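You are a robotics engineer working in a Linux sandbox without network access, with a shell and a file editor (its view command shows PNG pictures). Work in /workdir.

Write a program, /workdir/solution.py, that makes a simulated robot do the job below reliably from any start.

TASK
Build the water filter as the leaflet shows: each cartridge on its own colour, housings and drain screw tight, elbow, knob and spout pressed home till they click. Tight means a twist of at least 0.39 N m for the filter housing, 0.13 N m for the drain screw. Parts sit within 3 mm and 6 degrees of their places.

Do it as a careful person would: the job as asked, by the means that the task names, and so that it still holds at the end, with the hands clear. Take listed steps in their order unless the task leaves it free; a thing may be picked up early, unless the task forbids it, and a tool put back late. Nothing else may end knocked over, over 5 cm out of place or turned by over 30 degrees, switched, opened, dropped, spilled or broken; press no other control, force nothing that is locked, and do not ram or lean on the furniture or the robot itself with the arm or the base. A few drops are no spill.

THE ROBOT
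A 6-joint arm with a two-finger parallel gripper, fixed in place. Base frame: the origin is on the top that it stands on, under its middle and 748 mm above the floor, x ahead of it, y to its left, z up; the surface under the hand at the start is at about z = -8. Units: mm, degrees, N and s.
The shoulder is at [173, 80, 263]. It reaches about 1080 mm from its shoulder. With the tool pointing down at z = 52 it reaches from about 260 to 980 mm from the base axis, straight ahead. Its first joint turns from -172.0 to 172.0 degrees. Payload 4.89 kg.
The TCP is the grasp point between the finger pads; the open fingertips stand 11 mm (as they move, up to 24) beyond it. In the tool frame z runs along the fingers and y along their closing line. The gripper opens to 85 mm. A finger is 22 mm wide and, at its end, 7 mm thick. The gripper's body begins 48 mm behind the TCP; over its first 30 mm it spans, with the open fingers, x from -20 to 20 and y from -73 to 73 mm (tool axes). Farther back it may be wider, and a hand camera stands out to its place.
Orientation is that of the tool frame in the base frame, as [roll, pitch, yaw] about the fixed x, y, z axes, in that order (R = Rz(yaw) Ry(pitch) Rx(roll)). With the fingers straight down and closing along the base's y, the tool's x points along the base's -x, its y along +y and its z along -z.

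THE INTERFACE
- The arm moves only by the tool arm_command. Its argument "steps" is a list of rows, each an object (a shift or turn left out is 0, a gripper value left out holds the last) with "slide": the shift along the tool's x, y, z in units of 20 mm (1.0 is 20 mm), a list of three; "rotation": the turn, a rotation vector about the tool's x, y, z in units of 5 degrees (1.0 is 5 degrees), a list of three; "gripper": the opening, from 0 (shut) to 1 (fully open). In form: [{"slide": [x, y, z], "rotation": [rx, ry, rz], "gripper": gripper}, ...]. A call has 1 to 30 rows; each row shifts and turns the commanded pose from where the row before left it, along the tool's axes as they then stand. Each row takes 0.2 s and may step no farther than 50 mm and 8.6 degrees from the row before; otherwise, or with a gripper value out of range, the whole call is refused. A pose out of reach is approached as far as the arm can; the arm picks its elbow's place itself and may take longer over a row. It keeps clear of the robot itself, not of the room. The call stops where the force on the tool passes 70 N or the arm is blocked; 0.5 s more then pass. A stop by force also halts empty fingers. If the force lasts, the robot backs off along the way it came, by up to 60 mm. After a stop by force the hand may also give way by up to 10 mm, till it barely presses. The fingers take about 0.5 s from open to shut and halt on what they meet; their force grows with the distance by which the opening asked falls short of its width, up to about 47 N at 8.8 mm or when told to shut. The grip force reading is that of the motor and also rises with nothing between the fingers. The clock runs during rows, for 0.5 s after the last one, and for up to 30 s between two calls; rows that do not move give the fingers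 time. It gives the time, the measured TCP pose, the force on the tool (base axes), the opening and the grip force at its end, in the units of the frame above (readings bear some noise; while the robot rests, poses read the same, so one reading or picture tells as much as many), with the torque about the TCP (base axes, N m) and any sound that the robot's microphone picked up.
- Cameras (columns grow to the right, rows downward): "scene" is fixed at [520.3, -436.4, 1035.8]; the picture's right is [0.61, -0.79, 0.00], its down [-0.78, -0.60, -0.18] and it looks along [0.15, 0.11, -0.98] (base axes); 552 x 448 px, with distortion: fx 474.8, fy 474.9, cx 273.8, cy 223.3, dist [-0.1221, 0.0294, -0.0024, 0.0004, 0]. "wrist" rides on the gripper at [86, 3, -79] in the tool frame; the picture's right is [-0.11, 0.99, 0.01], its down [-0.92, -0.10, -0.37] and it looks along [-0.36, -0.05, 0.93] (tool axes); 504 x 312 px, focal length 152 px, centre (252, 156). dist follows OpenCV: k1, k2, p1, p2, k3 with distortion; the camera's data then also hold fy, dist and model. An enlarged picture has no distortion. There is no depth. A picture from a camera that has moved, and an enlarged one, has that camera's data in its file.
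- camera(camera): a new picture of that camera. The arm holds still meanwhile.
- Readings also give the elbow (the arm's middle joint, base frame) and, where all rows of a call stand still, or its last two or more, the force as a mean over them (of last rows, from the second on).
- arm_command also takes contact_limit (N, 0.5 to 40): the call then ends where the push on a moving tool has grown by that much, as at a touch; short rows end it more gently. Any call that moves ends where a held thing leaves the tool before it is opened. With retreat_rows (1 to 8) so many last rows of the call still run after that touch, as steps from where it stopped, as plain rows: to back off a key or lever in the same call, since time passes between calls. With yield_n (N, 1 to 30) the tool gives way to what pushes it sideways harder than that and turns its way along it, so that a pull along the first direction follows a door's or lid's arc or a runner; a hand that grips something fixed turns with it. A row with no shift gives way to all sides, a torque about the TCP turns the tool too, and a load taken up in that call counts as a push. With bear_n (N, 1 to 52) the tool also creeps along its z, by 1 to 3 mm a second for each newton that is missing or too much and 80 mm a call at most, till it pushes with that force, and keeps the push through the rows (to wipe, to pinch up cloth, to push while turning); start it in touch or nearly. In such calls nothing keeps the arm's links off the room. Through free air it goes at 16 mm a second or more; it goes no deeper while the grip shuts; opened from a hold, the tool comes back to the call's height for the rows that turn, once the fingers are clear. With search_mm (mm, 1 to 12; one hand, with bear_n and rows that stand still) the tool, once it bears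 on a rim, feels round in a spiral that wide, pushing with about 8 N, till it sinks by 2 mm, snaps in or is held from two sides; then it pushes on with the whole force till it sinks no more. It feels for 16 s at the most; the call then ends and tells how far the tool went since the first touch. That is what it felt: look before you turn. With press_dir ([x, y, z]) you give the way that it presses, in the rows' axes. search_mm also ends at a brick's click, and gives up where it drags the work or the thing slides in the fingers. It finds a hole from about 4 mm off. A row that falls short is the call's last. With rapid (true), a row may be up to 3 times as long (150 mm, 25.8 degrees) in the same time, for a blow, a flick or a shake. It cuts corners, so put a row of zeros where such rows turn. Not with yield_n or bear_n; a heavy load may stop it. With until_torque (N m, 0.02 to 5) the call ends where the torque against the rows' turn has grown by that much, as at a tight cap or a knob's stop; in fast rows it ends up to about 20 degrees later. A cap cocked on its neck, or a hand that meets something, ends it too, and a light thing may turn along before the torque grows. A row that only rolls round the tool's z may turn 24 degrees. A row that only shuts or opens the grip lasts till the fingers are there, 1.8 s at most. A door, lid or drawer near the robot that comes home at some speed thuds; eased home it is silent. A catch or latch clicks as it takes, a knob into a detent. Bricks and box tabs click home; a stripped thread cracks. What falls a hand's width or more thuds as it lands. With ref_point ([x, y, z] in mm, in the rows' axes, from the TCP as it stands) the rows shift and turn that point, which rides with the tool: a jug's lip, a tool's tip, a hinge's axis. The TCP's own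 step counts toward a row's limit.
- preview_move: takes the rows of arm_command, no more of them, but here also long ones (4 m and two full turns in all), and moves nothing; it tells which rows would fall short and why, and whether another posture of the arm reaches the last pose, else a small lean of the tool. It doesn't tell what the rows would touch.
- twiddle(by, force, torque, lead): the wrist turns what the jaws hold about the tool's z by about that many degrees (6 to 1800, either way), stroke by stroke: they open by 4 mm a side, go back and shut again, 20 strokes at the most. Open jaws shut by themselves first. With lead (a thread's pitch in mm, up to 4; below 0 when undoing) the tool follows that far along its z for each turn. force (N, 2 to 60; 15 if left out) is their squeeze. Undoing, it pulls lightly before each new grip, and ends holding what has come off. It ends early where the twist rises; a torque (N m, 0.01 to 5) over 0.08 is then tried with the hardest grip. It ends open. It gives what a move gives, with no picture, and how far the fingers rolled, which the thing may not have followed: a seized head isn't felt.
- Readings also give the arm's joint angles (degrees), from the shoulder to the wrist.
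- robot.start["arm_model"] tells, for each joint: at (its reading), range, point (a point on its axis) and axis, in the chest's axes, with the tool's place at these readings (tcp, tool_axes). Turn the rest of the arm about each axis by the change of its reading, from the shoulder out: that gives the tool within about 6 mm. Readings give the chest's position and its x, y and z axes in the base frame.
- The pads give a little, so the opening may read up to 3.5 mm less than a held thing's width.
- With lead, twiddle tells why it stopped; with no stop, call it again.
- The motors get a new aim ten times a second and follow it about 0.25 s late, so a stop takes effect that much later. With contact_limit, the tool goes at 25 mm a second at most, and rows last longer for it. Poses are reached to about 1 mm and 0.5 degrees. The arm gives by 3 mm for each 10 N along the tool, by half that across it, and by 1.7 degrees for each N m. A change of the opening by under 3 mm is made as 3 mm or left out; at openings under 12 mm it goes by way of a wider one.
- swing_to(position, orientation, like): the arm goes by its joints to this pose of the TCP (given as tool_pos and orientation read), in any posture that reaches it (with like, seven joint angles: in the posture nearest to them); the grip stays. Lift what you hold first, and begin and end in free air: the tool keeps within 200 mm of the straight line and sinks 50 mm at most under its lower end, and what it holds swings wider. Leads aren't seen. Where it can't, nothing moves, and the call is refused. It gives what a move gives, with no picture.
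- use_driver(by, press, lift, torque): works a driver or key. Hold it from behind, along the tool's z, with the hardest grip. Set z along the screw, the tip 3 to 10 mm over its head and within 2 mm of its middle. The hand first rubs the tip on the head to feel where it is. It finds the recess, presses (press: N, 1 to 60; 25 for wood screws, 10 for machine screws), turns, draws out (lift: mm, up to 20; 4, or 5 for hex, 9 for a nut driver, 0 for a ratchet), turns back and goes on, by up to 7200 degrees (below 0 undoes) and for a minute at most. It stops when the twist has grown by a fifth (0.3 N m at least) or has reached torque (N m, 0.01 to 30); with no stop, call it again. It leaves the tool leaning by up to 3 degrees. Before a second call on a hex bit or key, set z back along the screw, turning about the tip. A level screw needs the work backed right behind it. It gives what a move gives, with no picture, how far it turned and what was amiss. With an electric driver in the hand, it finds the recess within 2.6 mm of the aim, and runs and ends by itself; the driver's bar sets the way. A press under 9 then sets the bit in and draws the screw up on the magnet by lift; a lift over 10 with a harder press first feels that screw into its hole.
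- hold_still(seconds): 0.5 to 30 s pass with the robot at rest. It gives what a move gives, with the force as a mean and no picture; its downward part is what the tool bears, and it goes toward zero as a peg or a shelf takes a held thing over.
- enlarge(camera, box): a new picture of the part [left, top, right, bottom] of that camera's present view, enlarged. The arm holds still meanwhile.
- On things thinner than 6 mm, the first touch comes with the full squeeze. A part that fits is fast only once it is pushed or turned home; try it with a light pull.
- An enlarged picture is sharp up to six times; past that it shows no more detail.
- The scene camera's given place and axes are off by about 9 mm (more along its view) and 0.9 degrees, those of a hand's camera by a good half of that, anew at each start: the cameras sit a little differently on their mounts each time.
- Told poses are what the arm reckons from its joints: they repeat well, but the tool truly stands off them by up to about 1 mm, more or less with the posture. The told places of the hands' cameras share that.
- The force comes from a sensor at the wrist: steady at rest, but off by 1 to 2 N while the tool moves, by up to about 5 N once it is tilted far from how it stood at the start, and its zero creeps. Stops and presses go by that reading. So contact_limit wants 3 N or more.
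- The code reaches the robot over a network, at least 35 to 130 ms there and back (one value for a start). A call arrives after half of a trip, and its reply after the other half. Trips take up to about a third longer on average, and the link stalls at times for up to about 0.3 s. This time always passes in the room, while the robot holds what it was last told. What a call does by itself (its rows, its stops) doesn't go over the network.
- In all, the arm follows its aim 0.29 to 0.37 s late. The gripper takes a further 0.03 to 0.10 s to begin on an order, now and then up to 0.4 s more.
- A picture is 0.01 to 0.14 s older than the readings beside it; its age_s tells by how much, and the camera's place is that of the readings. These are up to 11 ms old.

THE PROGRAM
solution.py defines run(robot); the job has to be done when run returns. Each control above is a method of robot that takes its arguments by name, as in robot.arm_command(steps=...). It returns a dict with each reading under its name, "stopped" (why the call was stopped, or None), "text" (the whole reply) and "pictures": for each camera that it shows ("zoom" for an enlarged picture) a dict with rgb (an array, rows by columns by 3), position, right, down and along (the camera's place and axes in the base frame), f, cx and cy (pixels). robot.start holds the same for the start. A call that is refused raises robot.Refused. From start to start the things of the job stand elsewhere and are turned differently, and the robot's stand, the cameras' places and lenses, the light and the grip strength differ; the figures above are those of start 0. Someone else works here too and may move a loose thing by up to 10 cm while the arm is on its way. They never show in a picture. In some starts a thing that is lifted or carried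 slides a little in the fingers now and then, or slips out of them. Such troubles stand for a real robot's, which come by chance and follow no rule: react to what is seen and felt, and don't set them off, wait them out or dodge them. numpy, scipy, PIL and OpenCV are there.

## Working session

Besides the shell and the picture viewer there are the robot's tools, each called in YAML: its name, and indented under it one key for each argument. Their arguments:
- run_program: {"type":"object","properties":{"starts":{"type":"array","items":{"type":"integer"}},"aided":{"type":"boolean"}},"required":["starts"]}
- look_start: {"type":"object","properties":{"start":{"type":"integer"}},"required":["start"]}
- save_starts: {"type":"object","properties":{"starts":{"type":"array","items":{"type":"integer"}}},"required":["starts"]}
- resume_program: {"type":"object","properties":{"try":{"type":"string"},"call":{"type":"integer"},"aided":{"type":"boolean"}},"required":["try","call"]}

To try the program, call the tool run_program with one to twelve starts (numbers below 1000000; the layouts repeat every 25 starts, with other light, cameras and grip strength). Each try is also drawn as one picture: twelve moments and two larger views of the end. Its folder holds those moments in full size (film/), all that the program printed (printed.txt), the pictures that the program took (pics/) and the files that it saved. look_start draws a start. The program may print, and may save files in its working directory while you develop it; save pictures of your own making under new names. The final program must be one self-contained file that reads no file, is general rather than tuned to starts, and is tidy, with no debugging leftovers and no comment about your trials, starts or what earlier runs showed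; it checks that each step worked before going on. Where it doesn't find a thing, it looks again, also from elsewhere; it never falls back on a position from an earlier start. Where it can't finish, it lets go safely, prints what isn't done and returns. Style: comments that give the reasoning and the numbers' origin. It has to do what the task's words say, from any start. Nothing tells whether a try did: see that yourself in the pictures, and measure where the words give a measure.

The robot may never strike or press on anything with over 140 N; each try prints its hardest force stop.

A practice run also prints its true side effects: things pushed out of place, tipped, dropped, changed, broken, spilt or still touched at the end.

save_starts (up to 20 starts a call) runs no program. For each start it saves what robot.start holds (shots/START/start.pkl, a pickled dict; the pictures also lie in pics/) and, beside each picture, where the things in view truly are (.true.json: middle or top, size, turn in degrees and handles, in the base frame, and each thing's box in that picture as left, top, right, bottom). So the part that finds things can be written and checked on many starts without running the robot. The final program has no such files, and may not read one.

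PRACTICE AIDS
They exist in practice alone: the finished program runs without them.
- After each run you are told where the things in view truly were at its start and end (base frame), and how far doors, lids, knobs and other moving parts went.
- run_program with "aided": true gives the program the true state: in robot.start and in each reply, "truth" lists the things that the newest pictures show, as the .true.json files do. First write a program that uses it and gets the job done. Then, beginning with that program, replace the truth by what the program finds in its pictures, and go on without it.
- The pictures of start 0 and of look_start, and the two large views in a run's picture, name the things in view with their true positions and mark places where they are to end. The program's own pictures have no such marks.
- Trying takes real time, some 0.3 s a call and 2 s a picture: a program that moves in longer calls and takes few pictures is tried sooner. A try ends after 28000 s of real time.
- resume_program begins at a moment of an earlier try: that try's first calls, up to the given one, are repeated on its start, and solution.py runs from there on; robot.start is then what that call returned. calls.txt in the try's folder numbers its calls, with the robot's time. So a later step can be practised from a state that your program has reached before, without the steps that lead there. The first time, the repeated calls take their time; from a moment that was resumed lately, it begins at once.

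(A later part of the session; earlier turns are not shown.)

```bash
cd /workdir && cat src/i_job.py
```

```text
# --------------------------------------------------------------------------------------------------
# The job.
# --------------------------------------------------------------------------------------------------

# The leaflet's steps 6 to 8: each fitting, its port, and its heading on the base.
FITTINGS = [(SCREW, PORTS[1], 0), (ELBOW, PORTS[0], 180), (KNOB, PORTS[2], 0), (SPOUT, PORTS[3], -90)]
# For each thread its pitch, and the twist to leave it at: well over the 0.39 and 0.13 N m asked.
THREADS = {HOUSING: (3.0, 0.56), SCREW: (1.75, 0.26)}
PUSH_FITS = (ELBOW, KNOB, SPOUT)


class Fitter(Scout):
    """Takes the parts to the base one by one and makes them fast."""

    def come_down(self, way):
        """Follow the way to its last pose, slowly enough to stop at a touch."""
        arm, goal = self.arm, way[-1]
        arm.unloaded()
        if arm.follow(way[:-1] + [goal.shifted(8 * unit(way[-2].p - goal.p))], contact_limit=8):
            arm.trim()
            arm.follow([goal], step=3, contact_limit=6)
        if arm.stopped and dist(arm.pose.p, goal.p) > 3:
            raise Blocked('something is in the way')

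    def reach_for(self, part, tool, opening):
        """Bring the hand to a pose at the part, following the part if it is a little off."""
        planner, planned = self.planner, part.pose
        way = planner.way_out(tool, opening, Obstacles(self.bench.obstacles()), planner.hover(part, planned))[1]
        self.travel(way[-1])
        if (self.sight_base() if part.seated else self.glance(part)) is False:
            raise Trouble('it is not where it was')
        if part.seated and part.kind in (SCREW, ELBOW, KNOB):
            self.glance(part, (1, 1, 0.3, 0.1, 0.1, 3))
        motion = part.pose @ planned.inverse()
        if abs(planned.z[2]) > 0.9 and part.kind.period < 360:
            motion = Pose(part.middle - planned @ part.shape.middle)
        if dist(motion @ tool.p, tool.p) > 6:
            raise Trouble('it has shifted')
        part.failed_grasps.append(tool)
        self.arm.grip(opening)
        self.come_down([motion @ pose for pose in way[::-1]])
        part.failed_grasps.pop()

    def take_hold(self, part, grasp):
        """Grip the part, and see how it sits in the jaws."""
        arm, bench, kind = self.arm, self.bench, part.kind
        flip = part.pose.inverse() @ grasp.tool @ grasp.hold
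        self.reach_for(part, grasp.tool, grasp.opening)
        arm.grip(0)
        note('  gripped', arm.opening, '%.1f' % grasp.width, arm.force, arm.squeeze)  # DEV
        part.pose = part.pose @ flip
        # Level jaws don't tilt what stands straight, nor a round part that lies flat.
        steep = abs(part.pose.z[2])
        lean = 0.7 if steep > 0.999 and kind is not SPOUT or steep < 0.04 and kind.period < 360 else 3
        slide = 0.8 if part.seated else 3
        # The pads give by up to 3.5 mm. While the part still rests on something its height is
        # known, so one view places it.
        if abs(arm.opening - grasp.width) > 3.5 or (
                self.glance(part, (slide, slide, 0.4, lean, lean, 8), 0.28) is False and not part.seated):
            part.failed_grasps.append(grasp.tool)
            arm.grip(grasp.opening - RELEASE)
            raise Trouble('the jaws missed it')
        bench.held, bench.hold = part, arm.pose.inverse() @ part.pose

    def lift(self, by):
        """Lift the held part free. No part weighs over 2 N, so a harder pull means that it is caught."""
        arm, part, start = self.arm, self.bench.held, self.arm.pose
        arm.shift(by * UP, contact_limit=6 if self.has_entered(part) else 12)
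        self.keep_track()
        if arm.stopped and dist(arm.pose.p, start.p) < by - LIFT / 2:
            note('  lift', arm.pose.p - start.p, arm.force, arm.stopped)  # DEV
            part.stuck = part.kind in THREADS and self.has_entered(part)
            part.failed_grasps.append(start)
            arm.bear(1)
            self.keep_track()
            self.bench.held = None
            raise Trouble("it doesn't come up")

    def carry(self, *poses, **options):
        """Move the held part straight through the poses. False if that was stopped."""
        done = self.arm.follow([pose @ self.bench.hold.inverse() for pose in poses], **options)
        self.keep_track()
        return done

    def insert(self, part, goal):
        """Carry the held part over its seat and lower it into it, to the goal pose."""
        arm, bench, planner = self.arm, self.bench, self.planner
        on_base, depth = bench.base.inverse() @ goal, part.scale * (part.kind.entry - part.kind.rest)
        for _ in range(4):
            above = (bench.base @ on_base).shifted((depth + LIFT) * UP) @ bench.hold.inverse()
            self.travel(above)
            self.sight_hold()
            if not self.sight_seat(part):
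                continue
            goal = bench.base @ on_base
            tool = goal @ bench.hold.inverse()
            if planner.least_gap(tool, planner.body(arm.opening + RELEASE), Obstacles(bench.obstacles(part))) < -2.5:
                raise Trouble('held like this, it leaves the hand no room')
            if dist(tool.p[:2], above.p[:2]) < 10 and tool.angle_to(above) < 5 and self.lower(part, goal, depth):
                return
        raise Trouble("it won't go into its seat")

    def lower(self, part, goal, depth):
        """Lower the held part to the goal, feeling for the way where it catches. False if it stays caught."""
        arm, kind = self.arm, part.kind
        # A push fit stops short: at a knock it would click home, whichever way it faces.
        end = 1 if kind in PUSH_FITS else -kind.slack - 1
        # A housing that rests on the rim of its boss sinks when it is let go, or when it is turned.
        near_enough = kind.slack * (2 if kind is HOUSING else 1)

        def left():
            self.keep_track()
            return part.pose.p[2] - goal.p[2]

        for height in (12, 7, 3):
            arm.trim()
            if not self.carry(goal.shifted((depth + height) * UP), contact_limit=6):
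                break
        note('  over', part.pose.p - goal.p, arm.zero)  # DEV
        for _ in range(3):
            # At 10 mm/s the arm's lag adds only some 10 N to a touch; down a tube it may go faster.
            for height, step in [(depth - 5, 2), (12, 5)] * int(depth > 20) + [(end, 2)]:
                if height < left() and not arm.shift((height - left()) * UP, step=step, contact_limit=4):
                    break
            caught = left()
            note('  down', part.pose.p - goal.p, arm.force, arm.stopped and arm.stopped[:40])  # DEV
            if caught < 2.5 or kind is RING:
                break
            if kind not in PUSH_FITS:
                arm.bear(7)
                arm.bear(1)
                note('  searched', part.pose.p - goal.p, arm.force)  # DEV
            if left() < near_enough or left() > caught - 2 and not self.feel_round():
                break
        if left() < near_enough:
            return True
        self.lift(depth + LIFT - left())
        return False

    def feel_round(self):
        """Slide the held part in widening circles over the edge that it has caught on. True if it sinks."""
        arm, caught = self.arm, self.arm.pose.p[2]
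        # Only the arm's spring pushes, with 13 N, so the part can't shoot home when it slips in.
        low = arm.aim.shifted((caught - arm.aim.p[2] - 4) * UP)
        for offset in np.concatenate([1.5 * ring * spokes(4 * ring + 1) for ring in range(5)]):
            arm.follow([low.shifted(offset)], step=2)
            if arm.pose.p[2] < caught - 2:
                break
        note('    wriggled', offset, arm.pose.p - low.p, arm.force)  # DEV
        arm.shift((arm.pose.p - arm.aim.p) * UP)
        return arm.pose.p[2] < caught - 1.5

    def set_down(self, goal):
        """Carry the held part to a pose on the table and lower it till it touches."""
        part = self.bench.held
        self.travel(goal.shifted(LIFT * UP) @ self.bench.hold.inverse())
        self.sight_hold()
        self.arm.trim()
        self.carry(goal.shifted(10 * UP), goal.shifted(-8 * UP), step=2, contact_limit=4)
        part.pose = part.pose.shifted((goal.p - part.pose.p) * UP)

    def let_go(self, part, opening):
        """Open the jaws that far and take the hand up and away from the part."""
        arm, planner = self.arm, self.planner
        opening = min(opening, FULL_OPENING)
        arm.grip(opening)
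        arm.unloaded()
        self.bench.held = None
        height = planner.hover(part, part.pose) if part.pose else CLUTTER
        cost, way = planner.way_out(arm.pose, opening, Obstacles(self.bench.obstacles()), height)
        note('  slow way out') if cost == np.inf else 0  # DEV
        arm.follow(way[1:] + [FULL_OPENING], **({'contact_limit': 12} if cost == np.inf else {}))

    def transfer(self, part, move):
        """Make one move with the part, into its seat or aside."""
        note('  plan az %.0f tilt %.0f -> az %.0f tilt %.0f cost %.0f %.0f' % (heading(move.grasp.tool.y) + 90, np.degrees(np.arcsin(move.grasp.tool.x[2])), heading((move.goal @ move.grasp.hold.inverse()).y) + 90, np.degrees(np.arcsin((move.goal @ move.grasp.hold.inverse()).x[2])), move.grasp.cost, move.cost), move.goal.p)  # DEV
        self.take_hold(part, move.grasp)
        self.lift(LIFT)
        if self.over_seat(part, move.goal):
            self.insert(part, move.goal)
        else:
            self.set_down(move.goal)
        self.let_go(part, self.arm.opening + RELEASE)

    def over_seat(self, part, pose, within=10):
        return part.at is not None and pose is not None and dist(pose.p[:2], self.bench.seat(part, 0).p[:2]) < within

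    def has_entered(self, part):
        return self.over_seat(part, part.pose, 30) and part.pose.p[2] < self.bench.seat(part, part.kind.entry).p[2] + 5

    def locate(self, part):
        """See where the part is, and whether that is in its seat and the right way round."""
        bench, kind = self.bench, part.kind

        def settle():
            height = kind.home if part.fast or kind is RING else kind.rest
            part.pose = Pose(bench.on_base(part.at, height), turn(UP * heading(part.pose.x)))

        expected = self.over_seat(part, part.pose, 30) and abs(part.pose.z[2]) > 0.8
        if expected:
            settle()
        if not (expected and self.glance(part, SEATED) and self.sits(part)):
            if expected:
                # Work on the part may have dragged the base.
                self.sight_base()
                settle()
            if part.fast or part.stuck:
                self.inspect(part)
            else:
                part.seated = False
                self.find(part)
        part.seated = part.fast or part.stuck or part.at is not None and self.sits(part)
        if part.seated:
            part.proud = part.middle[2] - (bench.seat(part, kind.home) @ part.shape.middle)[2]
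            note('  proud %.1f' % part.proud)  # DEV
            if kind is not RING:
                settle()

    def sits(self, part):
        kind, seat = part.kind, self.bench.seat(part, part.kind.home if part.fast else part.kind.rest)
        off = seat.local(part.middle) - part.shape.middle
        lean = angle_between(part.pose.z * np.sign(part.pose.z[2]) if kind.two_ended else part.pose.z, UP)
        yaw = heading(seat.R.T @ part.pose.x) if kind.period == 360 else 0
        note('  sits', off, 'lean %.1f yaw %.1f' % (lean, yaw))  # DEV
        if kind is RING:
            return np.hypot(*off[:2]) < 5 and lean < 30
        foot = off if kind.two_ended else seat.local(part.pose.p)
        # The spout is turned true when it is pressed home.
        return np.hypot(*foot[:2]) < 3 and off[2] < kind.slack and lean < 6 and abs(yaw) < (20 if kind is SPOUT else 3.5)

    def tamp(self, part):
        """Push a ring that hangs on its boss down, with a fingertip on either side of the boss."""
        arm, bench = self.arm, self.bench
        opening = 2 * BOSS_RADIUS * bench.scale + 2.5
        tips = bench.on_base(part.at, PLATE_TOP + 5)
        poses = self.planner.rolls(tips + tip_length(opening) * UP, opening, Obstacles(bench.obstacles(part)))
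        # The jaws close along the ring's slope, so that one finger meets its highest point.
        tool = max(poses, key=lambda pose: abs(pose.y @ unit(part.pose.z * (1, 1, 0))) - pose.angle_to(arm.pose) / 900)
        self.reach_for(part, tool.shifted(28 * UP), opening)
        arm.shift(-30 * UP, step=3, contact_limit=8)
        note('  tamped', arm.pose.p - tool.p, arm.force)  # DEV
        arm.shift(3 * UP)
        self.let_go(part, opening + 3)

    def screw_down(self, part):
        """Turn the part down its thread stroke by stroke, and tighten it."""
        arm, bench, kind = self.arm, self.bench, part.kind
        pitch, twist = THREADS[kind]
        _, height, width, _ = kind.grips[0]
        width, opening = width * part.scale, width * part.scale + 8
        lowest = bench.on_base(part.at, kind.home + height - GRIP_DEPTH) + tip_length(width) * UP
        poses = self.planner.rolls(lowest, opening, Obstacles(bench.obstacles(part)))
        stroke = 5 * (len(poses) - 1)
        note('  stroke', stroke)  # DEV
        if stroke < 15:
            raise Trouble('no room to turn it')
        self.reach_for(part, poses[0].shifted(part.scale * (kind.rest - kind.home) * UP), opening)
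        first, idle = arm.q[5], arm.torque[2]

        def regrip(closed):
            arm.unloaded()
            back = arm.screwing(first - arm.q[5])[:-1] + [Pose(arm.pose.p, poses[0].R)] * 2
            arm.follow([opening] + back + [closed], swing=22)

        # A light grip slips at the thread's end, before the base turns or the thread strips.
        light, needed, turned = width - 1.8, 360 * part.scale * (kind.rest - kind.home) / pitch, 0.0
        arm.grip(light)
        for _ in range(int(2 * needed / stroke) + 3):
            advance = min(pitch * stroke / 360, arm.pose.p[2] - lowest[2])
            swing = 5 if kind is HOUSING and turned + stroke > 0.7 * needed else 15
            arm.follow(arm.screwing(stroke, advance), swing=swing, until_torque=twist / 3)
            turned += arm.q[5] - first
            note('  turned %.0f' % turned, arm.pose.p - lowest, arm.force, arm.torque[2], arm.opening, arm.squeeze, arm.stopped and arm.stopped[:40]) if kind is HOUSING or arm.stopped or turned % 360 < stroke else 0  # DEV
            if arm.stopped or arm.torque[2] > idle + twist / 3:
                regrip(0)
                part.fast = self.tighten(idle + twist, min(0.7 * stroke, 40), 12 * (kind is HOUSING))
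                if part.fast:
                    break
            regrip(light)
        self.let_go(part, opening)

    def tighten(self, twist, room, weight):
        """Turn on in small steps till the twist, read between them, is that high."""
        arm = self.arm
        # Leaning on the part holds the base against the twist; the arm gives 3 mm for 10 N.
        lean = 0.3 * weight * UP
        arm.shift(-lean)
        for _ in range(int(room / 2)):
            arm.follow(arm.screwing(2))
            note('    twist', arm.q[5], arm.torque[2], arm.force)  # DEV
            if arm.torque[2] > twist:
                return True
        arm.shift(lean)
        return False

    def press_home(self, part):
        """Press the part down till it clicks: the spout by its pipe, the others with the shut fingertips."""
        arm, planner, others = self.arm, self.planner, self.bench.obstacles(part)
        if part.kind is SPOUT:
            grasp = next(planner.picks(part, part.pose, planner.grasps(part, part.pose, SPOUT.grips[:1]), others), None)
            if grasp is None:
                raise Trouble('no way to grip it')
            self.take_hold(part, grasp)
            # Its hook's weight makes it lean in its port.
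            arm.unloaded()
            self.carry(self.bench.seat(part, SPOUT.rest))
        else:
            poses = planner.rolls(part.pose @ ((2 * part.shape.middle[2] + tip_length(0)) * UP), 0, Obstacles(others))
            self.reach_for(part, poses[len(poses) // 2].shifted(5 * UP), 0)
            arm.shift(-10 * UP, step=2, contact_limit=4)
        # A push fit takes up to 49 N; the last pushes add to the 52 N that bearing gives at most.
        start = arm.pose
        for force in (10, 25, 40, 52, 52, None, None, None):
            if force:
                arm.bear(force)
            else:
                arm.shift(-1.5 * UP)
            note('  press', force, arm.pose.p, arm.force, arm.heard)  # DEV
            part.fast = 'snap' in arm.heard or 'click' in arm.heard
            if part.fast or dist(arm.pose.p, start.p) > 10:
                break
        arm.bear(1)
        self.let_go(part, arm.opening + STRADDLE * (part.kind is SPOUT))

    def recover(self, part, trouble):
        """Free the hand, and see how things stand now."""
        arm, bench = self.arm, self.bench
        arm.rest()
        if bench.held and arm.opening > 2 and not self.has_entered(part):
            goal = self.planner.way_to_unload(part, Grasp(arm.pose, arm.pose @ bench.hold, arm.opening, 0))
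            if goal:
                self.set_down(goal)
            else:
                self.carry(part.pose.shifted(-400 * UP), contact_limit=4)
        if arm.opening < FULL_OPENING - 3 or isinstance(trouble, Blocked):
            self.let_go(part, arm.opening + RELEASE)
        if isinstance(trouble, Blocked):
            near = [other for other in bench.parts if other is not part and other.pose and not other.seated
                    and dist(other.middle[:2], arm.pose.p[:2]) < 200]
            self.sight_base()
            for other in near:
                self.find(other)
        self.locate(part)

    def work_on(self, part, step):
        """Repeat the step, which tells when there is no more to do, and get over any trouble. False if it fails."""
        trouble, troubles = None, []
        for _ in range(14):
            try:
                if trouble or not part.pose:
                    self.recover(part, trouble)
                    trouble = None
                if step(part):
                    return True
                self.locate(part)
            except Trouble as new:
                print(f'{part.kind.name}: {new}')
                trouble = new
                troubles.append(str(new))
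                if troubles.count(str(new)) == 5:
                    break
        return False

    def install(self, part):
        kind = part.kind
        if not part.seated:
            self.arm.heard = ''
            self.transfer(part, self.planner.next_move(part))
        elif kind in THREADS and not part.fast:
            self.screw_down(part)
        elif kind in PUSH_FITS and not part.fast:
            self.press_home(part)
        elif kind is RING and part.proud > 1.5:
            self.tamp(part)
        else:
            return part.proud < min(kind.slack, 5)
        return False

    def move_clear(self, part):
        moves = self.planner.moves_aside(part) if self.planner.hemmed_in(part) else []
        if moves:
            self.transfer(part, moves[0])
        return not moves

    def steps(self):
        """The leaflet's steps: each kind of part, its place on the base and its heading there."""
        bench = self.bench
        # The hand mostly comes from the robot's side, so the farthest boss is served first.
        order = np.argsort([-np.linalg.norm(bench.on_base(at, 0)) for at in BOSSES])
        return [(row[boss], BOSSES[boss], 0) for row in ([RING] * 3, [TUBE] * 3, bench.discs, [HOUSING] * 3)
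                for boss in order] + FITTINGS

    def build(self):
        """Take the steps in their order. Gives the names of the parts that are left."""
        bench, steps = self.bench, self.steps()
        for number, (kind, at, facing) in enumerate(steps):
            loose = [part for part in bench.parts if part.at is None]
            # While only the rings are on, the hand still gets at what lies close by the base.
            for part in loose if number == 3 else ():
                if part.kind not in (TUBE, SPOUT):
                    self.work_on(part, self.move_clear)
            part = min((part for part in loose if part.kind is kind), key=self.planner.pick_cost)
            part.at, part.facing = at, facing
            note('PART', number, part.kind.name, part.at[0])  # DEV
            if not self.work_on(part, self.install):
                return [kind.name for kind, _, _ in steps[number:]]
        return []

    def stand_back(self):
        """Set down what may still be held, and take the open hand well clear."""
        arm, part = self.arm, self.bench.held
        arm.unloaded()
        if part:
            arm.shift(-400 * UP, contact_limit=4)
            part.pose = arm.pose @ self.bench.hold
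            self.let_go(part, arm.opening + RELEASE)
        bearing = heading(arm.pose.p)
        try:
            self.travel(Pose(520 * level(bearing) + OVERVIEW_HEIGHT * UP, tool_axes(bearing + 180)))
        except Trouble as trouble:
            print(f'The hand stays where it is: {trouble}')


def run(robot):
    fitter = Fitter(robot)
    try:
        fitter.survey()
        left = fitter.build()
        print('Not done: ' + ', '.join(left) if left else 'The water filter is built.')
    except Trouble as trouble:
        print(f'Nothing is done: {trouble}')
    fitter.stand_back()
```

```bash
cd /workdir && cat src/h_scout.py src/f_bench.py
```

```text
# --------------------------------------------------------------------------------------------------
# Looking round: the robot moves its camera to find the base and the parts.
# --------------------------------------------------------------------------------------------------

# Views of the whole bench as heading from the base's, distance and tilt: two of the near half and
# two of the far one. They are taken from above the leaflets, which stand 290 mm high.
OVERVIEWS = [(28, 450, 0), (9, 740, -15), (-16, 770, -20), (-22, 450, 0)]
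OVERVIEW_HEIGHT = 420.0
SURE = 0.4  # in a close view, a part is there if this share of its outline is


class Scout:
    def __init__(self, robot):
        self.arm = Arm(robot)
        self.camera, self.bench = Camera(self.arm), Bench()
        self.planner = Planner(self.arm, self.camera, self.bench)

    def body(self):
        part = self.bench.held
        return self.planner.body(self.arm.opening, self.bench.hold @ part.shape.skin if part else ())

    def keep_track(self):
        """Update where the held part is. Jaws that have shut have lost it."""
        bench = self.bench
        if bench.held:
            bench.held.pose = self.arm.pose @ bench.hold
            if self.arm.opening < 2:
                bench.held = None
                raise Trouble('it has slipped out of the jaws')
            if 'left the tool' in str(self.arm.stopped):
                raise Trouble('it is slipping')

    def travel(self, goal):
        arm, bench = self.arm, self.bench
        arm.unloaded()
        way = self.planner.route(arm.pose, goal, self.body(), Obstacles(bench.obstacles(bench.held)))
        # A tight stretch is taken slowly, ready to stop at a touch.
        for tight, stretch in itertools.groupby(way, key=lambda step: step[1]):
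            arm.follow([pose for pose, _ in stretch], **({'contact_limit': 12} if tight else {}))
            note('  tight', arm.pose.p) if tight else 0  # DEV
            self.keep_track()
            if arm.stopped:
                raise Blocked(arm.stopped)

    def overview(self, bearing, radius, tilt):
        self.travel(Pose(radius * level(bearing) + OVERVIEW_HEIGHT * UP, tool_axes(bearing + 180, tilt)))
        return self.camera.panorama()

    def overviews(self):
        return [self.overview(heading(self.bench.base.p) + aside, radius, tilt) for aside, radius, tilt in OVERVIEWS]

    def survey(self):
        """Find the base, learn the camera's error on it, and take stock of the parts."""
        bench, camera = self.bench, self.camera
        for bearing in (-15, 25, -55, 65):
            shots = [self.overview(bearing, 520, 0)]
            base, scale, share = find_base(shots)
            if share > 0.45:
                break
        else:
            raise Trouble('the filter base is nowhere to be seen')
        bench.base = base
        shots += self.overviews()
        base, scale, camera.correction = calibrate(base, scale, shots, camera.correction, (18, 6, 2))
        bench.set_up(base, scale, shots)
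        close = self.round_base()
        base, bench.scale, camera.correction = calibrate(base, scale, shots + close, camera.correction, (9, 2, 1))
        bench.boards = [board.placed(base @ bench.base.inverse()) for board in bench.boards]
        bench.base, bench.table = base, base.p[2]
        bench.discs = bench.disc_colours(close)
        for part in bench.take_stock(shots):
            if not (part.pose and self.inspect(part)):
                self.search(part, shots, bench.places(bench.centre, BENCH_RADIUS))
        bench.push_walls_back()

    def round_base(self):
        """Close views of the base. The camera's offset shows only where the hand turns between them."""
        bench, planner = self.bench, self.planner
        points = bench.base @ Shape(BASE_RODS, bench.scale).skin
        body, obstacles = self.body(), Obstacles(bench.obstacles())
        shots = []
        for aside, tilt in ((110, 35), (180, 20), (180, -30), (260, -20)):
            axes = tool_axes(heading(bench.base.p) + aside, tilt)
            pose = Pose(points.mean(axis=0) - axes @ (self.camera.lens.p + 280 * unit((-0.1, 0, 1))), axes)
            # The parts aren't found yet; the tallest of them stands 160 mm high.
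            pose = planner.rise(pose, body, 185)[-1]
            if planner.least_gap(pose, body, obstacles) > 20:
                self.travel(pose)
                shots.append(self.camera.look(points, 15, 0.6))
        return shots

    def views(self, part, points, distance, pixel_size, count=2):
        """Pictures of the points from several sides."""
        shots = []
        for _ in range(count):
            self.travel(self.planner.viewpoint(points, self.body(), part, [shot.eye for shot in shots], distance))
            shots.append(self.camera.look(points, 15, pixel_size))
        return shots

    def glance(self, part, spread=RESTING, least=SURE):
        """Refine the part's pose from where the hand is. False if it isn't there, None if it can't be seen."""
        shot = self.camera.look(part.pose @ part.shape.skin)
        in_view = shot.outline(part.shape, part.pose, 3, self.bench.solids(part))[0]
        if len(in_view) < 0.35 * len(part.shape.outline(part.pose, shot.eye, 3)[0]):
            note('  hidden', part.kind.name)  # DEV
            return None
        return self.match(part, [shot], spread, least)

    def inspect(self, part):
        """The same, but more freely and from two sides."""
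        return self.match(part, self.views(part, part.pose @ part.shape.skin, 230, 0.45), LOOSE, SURE)

    def match(self, part, shots, spread, least):
        solids = self.bench.solids(part)
        pose, share = fit(part.shape, part.pose, shots, spread, 5.0, solids)
        # A part that has shifted along its axis or turned about it still has its flanks in place, so look round too.
        yaws = range(-20, 21, 4) if part.kind is SPOUT and part.pose.z[2] > 0.9 else [0]
        other, rival = seek(part.shape, [part.pose.turned(turn(UP * yaw)) for yaw in yaws],
                            ground_grid((0, 0), 2.4 if part.seated else 15, 0, 1.2), shots, spread, solids)
        if rival > share + (0.05 if dist(other.p, pose.p) > 5 else 0.15):
            note('  rival %.2f %.2f' % (share, rival), other.p - pose.p)  # DEV
            pose, share = other, rival
        note('  match', part.kind.name, len(shots), '%.2f' % share, pose @ part.shape.middle - part.middle, '%.1f' % angle_between(pose.z, part.pose.z), _true(part, pose))  # DEV
        if share > least:
            part.pose = pose
        return bool(share > least)

    def search(self, part, shots, places):
        """Take a close look at where these pictures suggest that the part is. False if it isn't there."""
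        part.pose = None
        for _, part.pose in itertools.islice(self.bench.candidates(part, shots, places, thorough=True), 4):
            if self.inspect(part):
                return True
        part.pose = None
        return False

    def find(self, part):
        """Find a part that may not be where it was: there, then round there, then all over the bench."""
        bench, last = self.bench, part.pose
        try:
            if last:
                bench.unsure, places = part.solids(), bench.places(part.middle, 170)
                if self.inspect(part) or self.search(part, self.views(part, places, 330, 1.1, 3), places):
                    return
            if not self.search(part, self.overviews(), bench.places(bench.centre, BENCH_RADIUS)):
                raise Trouble('it is nowhere to be seen')
        except Trouble:
            part.pose = last
            raise
        finally:
            bench.unsure = []
            bench.push_walls_back()

    def sight_base(self):
        """Measure the base anew from where the hand is. False if it had to be sought from elsewhere."""
        bench = self.bench
        shape = bench.assembly()
        solids = [solid for part in bench.parts if part.pose and not part.seated for solid in part.solids()]
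        shot = self.camera.look(bench.base @ shape.skin, 15, 0.9)
        pose, share = fit(shape, bench.base, [shot], FLAT, 5.0, solids)
        note('  base %.2f' % share, pose.p - bench.base.p, '%.2f' % pose.angle_to(bench.base), pose.p)  # DEV
        if share > 0.33:
            bench.move_base(pose)
            return True
        for radius, sweep in ((130, 30), (200, 180)):
            places = ground_grid(bench.base.p, radius + 100, bench.table + 50, 40)
            shots = self.views(None, places, 2 * radius + 120, 1.1)
            poses = [bench.base.turned(turn(UP * yaw)) for yaw in np.arange(-sweep, sweep, 2.5)]
            pose, share = seek(shape, poses, ground_grid((0, 0), radius, 0), shots, FLAT)
            note('  base sought %.2f' % share, pose.p - bench.base.p, '%.2f' % pose.angle_to(bench.base), pose.p)  # DEV
            if share > 0.33:
                bench.move_base(pose)
                return False
        raise Trouble('the base is nowhere to be seen')

    def sight_seat(self, part):
        """The same, and most closely where the part is to go."""
        bench = self.bench
        if not self.sight_base():
            return False
        seat = bench.seat(part, 0)
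        guide = Shape(PORT_RODS if part.kind.entry == PORT_TOP else BOSS_RODS, bench.scale)
        shot = self.camera.look(seat @ guide.skin, 8, 0.3)
        solids = [solid for solid in bench.solids() if solid.distance(seat @ guide.skin).max() > 2]
        pose, share = fit(guide, seat, [shot], (0.7, 0.7, 0.01, 0.01, 0.01, 0.01), 2.0, solids)
        note('  guide %.2f' % share, pose.p - seat.p)  # DEV
        if share > 0.3:
            bench.move_base(bench.base.shifted(pose.p - seat.p))
        return True

    def sight_hold(self):
        """See whether the held part has slid in the jaws, and allow for it."""
        arm, bench = self.arm, self.bench
        part, pose, shape = bench.held, arm.pose @ bench.hold, bench.held.shape
        pads = arm.pose @ Pose((tip_length(arm.opening) - GRIP_DEPTH) * UP)
        shot = self.camera.look(pose @ shape.skin, 15)
        stayed = fit(shape, pose, [shot], np.full(6, 0.3), 1.5, frame=pads)[1]
        slid, share = fit(shape, pose, [shot], SLIPPED, 5.0, frame=pads)
        if stayed < SURE:
            shot = self.camera.look(pose @ shape.skin, 20 + shape.reach, 0.6)
            poses = [pose.turned(turn(angle * pads.y), pads.p) for angle in np.arange(-45, 45, 120 / shape.reach)]
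            shifts = ground_grid((0, 0), 18, 0, 1.5)[:, [0, 2, 1]] @ pads.R.T
            slid, share = max((slid, share), seek(shape, poses, shifts, [shot], SLIPPED, frame=pads),
                              key=lambda found: found[1])
        # One view tells little along its sight lines, so only a shift across them counts.
        before, after = pose @ shape.skin, slid @ shape.skin
        aside = np.linalg.norm(np.cross(after - before, unit(before - shot.eye)), axis=1).max()
        note('  in hand %.2f %.2f aside %.1f' % (stayed, share, aside), arm.pose.R.T @ (slid @ shape.middle - pose @ shape.middle), turn_vector(arm.pose.R.T @ slid.R @ pose.R.T @ arm.pose.R), _true(part, pose), _true(part, slid))  # DEV
        if aside > 1.2 and share > max(stayed + 0.05, 0.3):
            bench.hold = arm.pose.inverse() @ slid
        self.keep_track()


# --------------------------------------------------------------------------------------------------
# The bench: what is known to stand where.
# --------------------------------------------------------------------------------------------------

# Tall parts come first, so that what they hide is allowed for when the others are sought.
KIT = [(TUBE, 3), (SPOUT, 1), (RING, 3)] + [(kind, 1) for kind in CARTRIDGES[::-1]] + [
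    (HOUSING, 3), (KNOB, 1), (SCREW, 1), (ELBOW, 1)]
BENCH_RADIUS = 620.0  # how far round the base they are sought
PLAIN = 0.44  # a part plainly shows where this share of its outline does; a lookalike gives up to 0.42


class Bench:
    def __init__(self):
        self.base = self.centre = self.rack = self.ridge = self.white = None
        self.scale, self.table = 1.0, 0.0
        self.boards, self.walls, self.discs, self.parts = [], [], [], []
        self.unsure = []  # the solids of a part that is being sought, where it was last seen
        self.held = self.hold = None  # the part in the jaws, and its pose in the tool frame

    def set_up(self, base, scale, shots):
        self.base, self.centre, self.scale, self.table = base, base.p, scale, base.p[2]
        # The flat tops of the ports tell what white looks like in this light.
        self.white = colour_at(shots, np.array([self.on_base(port + 7.5 * level(angle), PORT_TOP)
                                                for port in PORTS for angle in (0, 120, 240)]))
        self.boards = find_boards(shots, self.table, self.white)
        self.place_walls(shots)

    def disc_colours(self, shots):
        """The kind of cartridge for each boss: the order in which the discs best show their tones."""
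        discs = [np.array([self.on_base(at + 13.4 * level(angle), DISC_TOP) for angle in range(0, 360, 15)])
                 for at in BOSSES]
        logs = [np.log(colour_at(shots, disc, self.solids()) + 8) for disc in discs]
        return max(itertools.permutations(CARTRIDGES),
                   key=lambda kinds: sum(TONES[kind.tone](*log) for kind, log in zip(kinds, logs)))

    def on_base(self, at, height):
        return self.base @ (self.scale * (at + height * UP))

    def seat(self, part, height):
        """The part's pose in its place on the base, with its foot at that height."""
        return Pose(self.on_base(part.at, height), self.base.R @ turn(UP * part.facing))

    def assembly(self):
        """The shape of the base with all that is on it."""
        return Shape([rod.placed(Pose(), self.scale) for rod in BASE_RODS]
                     + [rod.placed(self.base.inverse()) for part in self.parts if part.seated for rod in part.solids()])

    def move_base(self, pose):
        for part in self.parts:
            if part.seated:
                part.pose = pose @ self.base.inverse() @ part.pose
        self.base = pose

    def tops(self):
        """The flat things that a part can rest on, beside the table."""
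        plate = self.base and PLATE.placed(self.base, self.scale)
        return [top for top in (plate, self.rack, self.ridge) if top]

    def solids(self, without=None):
        """All that can hide a part."""
        return (self.boards + self.tops()
                + [rod.placed(self.base, self.scale) for rod in BASE_RODS + BOSS_CORES if self.base]
                + [solid for part in self.parts if part is not without and part.pose for solid in part.solids()])

    def obstacles(self, without=None):
        """All that the arm can hit: also the table, the walls, and the robot's own stand and foot."""
        return self.solids(without) + self.unsure + self.walls + [
            Box((-2000, -2000, -2000), (2000, 2000, self.table)), Box((-160, -160, -20), (160, 160, 0)),
            Rod((60, 0, 0), (60, 0, 350), 90)]

    def place_walls(self, shots):
        """The bench is in a corner: one wall is behind the leaflets, the other beyond its right end."""
        if self.boards:
            board = min(self.boards, key=lambda board: dist(board.middle, self.centre))
            frame = Pose(self.centre, turn(UP * heading(board.pose.x)))
            end = find_table_end(shots, frame)
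            # In pictures of the room they stand at least 50 mm behind the leaflet and 12 beyond the wood.
            back = Pose(board.pose @ (board.half * (0, -1, 1)), (end or frame).R @ turn(UP * 90))
            self.walls = [Box((gap, -2000, -2000), (500, 2000, 2000), side) for gap, side in ((50, back), (12, end)) if side]

    def push_walls_back(self):
        """No wall can stand nearer than where a part has been seen."""
        skin = np.concatenate([part.pose @ part.shape.skin for part in self.parts if part.pose] + [[self.centre]])
        self.walls = [wall.placed(Pose(max(-wall.distance(skin).min(), 0) * wall.pose.x)) for wall in self.walls]

    def floor_at(self, point):
        """The height of the table or the flat top under the point; the ridge is too narrow to count."""
        under = np.r_[point[:2], self.table + 1]
        return max([self.table] + [top.middle[2] + top.half[2] for top in self.tops()
                                   if top is not self.ridge and top.distance(under) < 0])

    def places(self, centre, radius):
        """Points on the table, or on what stands flat on it, where a part may be."""
        places = ground_grid(centre, radius, self.table)
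        for board in self.boards:
            local = board.pose.local(places)
            places = places[(local[:, 1] < -board.half[1]) | (np.abs(local[:, 0]) > board.half[0])]
        for wall in self.walls:
            places = places[wall.distance(places) > -20]
        for top in self.tops():
            places[top.distance(places + UP) < 0, 2] = top.middle[2] + top.half[2]
        return places

    def spare_poses(self, part):
        """The part's usual rests on a roomy spot within easy reach. Other work lies farther from the base."""
        spots = ground_grid(self.centre, 290, self.table, 15)
        room = np.min([solid.distance(spots + 5 * UP) for solid in self.solids(part)], axis=0)
        # The base gets more room than the rest, because it grows tall.
        room = np.minimum(room, self.tops()[0].distance(spots) - 40)
        spot = spots[np.argmax(np.minimum(room, 100) - 0.3 * np.abs(np.linalg.norm(spots, axis=1) - 600))]
        return [rest.shifted(spot - (rest @ part.shape.middle) * (1, 1, 0)) for rest in part.rests()[:2]]

    def ways_to_rest(self, part, places):
        """(rest, places) for how and where the part may be, first as it comes and then after a fall."""
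        kind, scale = part.kind, self.scale
        on_table = np.c_[places[:, :2], np.full(len(places), self.table)]
        if kind is RING:
            yield Pose(), on_table + scale * RIDGE_TOP * UP
        elif kind is TUBE:
            yield Pose(), on_table + scale * RACK_TUBES[0, 2] * UP
        elif kind is SPOUT and self.rack:
            # Its hole is at one end of the rack, and it leans toward its hook there.
            ends = np.abs(self.rack.pose.local(on_table))[:, :2] - scale * RACK_SPOUT[:2]
            yield tipped(0, 4), on_table[np.hypot(*ends.T) < 14] + scale * RACK_SPOUT[2] * UP
        for rest in part.rests():
            yield rest, places

    def can_be(self, part, pose, solids):
        return part.has_room(pose, solids) and all(
            dist(pose @ part.shape.middle, other.middle) > 20 for other in self.parts
            if other is not part and other.pose and not other.seated)

    def candidates(self, part, shots, places, thorough=False):
        """(merit, pose) for where the part may be: where it plainly shows as that is found, then the rest."""
        solids, finds = self.solids(part), []

        def best_finds(least):
            while finds and max(merit for merit, _ in finds) > least:
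                merit, pose = max(finds, key=lambda find: find[0])
                finds[:] = [find for find in finds if dist(find[1] @ part.shape.middle, pose @ part.shape.middle) > 20]
                note('  candidate', part.kind.name, '%.2f' % merit, pose @ part.shape.middle, pose.z[2])  # DEV
                yield merit, pose

        for propped, (rest, spots) in itertools.product((False, True)[:1 + thorough], self.ways_to_rest(part, places)):
            if len(spots):
                finds += [find for find in part.search(rest, spots, shots, solids, self.white, propped)
                          if self.can_be(part, find[1], solids)]
                yield from best_finds(PLAIN if part.kind.tone else 0.8 * PLAIN)
        yield from best_finds(0.22)

    def take_stock(self, shots):
        """Find the kit's parts round the base. Gives those that didn't show plainly."""
        doubtful = []
        for kind, count in KIT:
            finds = self.candidates(Part(kind, self.scale), shots, self.places(self.base.p, BENCH_RADIUS))
            finds = list(itertools.islice(finds, count))
            if kind is TUBE:
                finds = [(1, pose) for pose in self.find_rack([pose for _, pose in finds], shots)] or finds
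            for merit, pose in finds + [(0, None)] * (count - len(finds)):
                self.parts.append(Part(kind, self.scale, pose))
                doubtful += self.parts[-1:] * int(merit < PLAIN)
            if kind is RING and len(finds) > 1:
                self.ridge = self.ridge_under([pose.p for _, pose in finds])
        return doubtful

    def find_rack(self, tubes, shots):
        """Place the rack by any two of its row of tubes, which is on its far side. Gives the row."""
        shape = Shape([TUBE.rods[0].placed(Pose(at)) for at in RACK_TUBES], self.scale)
        slots, finds = RACK_TUBES * self.scale, []
        for (a, b), (first, second) in itertools.product(itertools.permutations(tubes, 2),
                                                         itertools.combinations(slots, 2)):
            if abs(dist(a.p, b.p) - dist(first, second)) < 6 and cross(a.p - self.base.p, b.p - a.p)[2] > 0:
                axes = turn(UP * heading(b.p - a.p))
                finds.append(fit(shape, Pose(a.p - axes @ first, axes), shots, FLAT))
        pose, share = max(finds, key=lambda find: find[1], default=(None, 0))
        self.rack_merit = sorted({round(find[1], 2) for find in finds})[::-1]  # DEV
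        if share < 0.25:
            return []
        self.rack = RACK.placed(pose, self.scale)
        return [Pose(pose @ slot) for slot in slots]

    def ridge_under(self, feet):
        """The ridge is some 20 mm wide and runs through the row of rings."""
        a, b = max(itertools.combinations(feet, 2), key=lambda pair: dist(*pair))
        half = dist(a, b) / 2 + 40
        frame = Pose(np.r_[(a + b)[:2] / 2, self.table], turn(UP * heading(b - a)))
        return Box((-half, -13, 0), (half, 13, RIDGE_TOP * self.scale - 1), frame)
```

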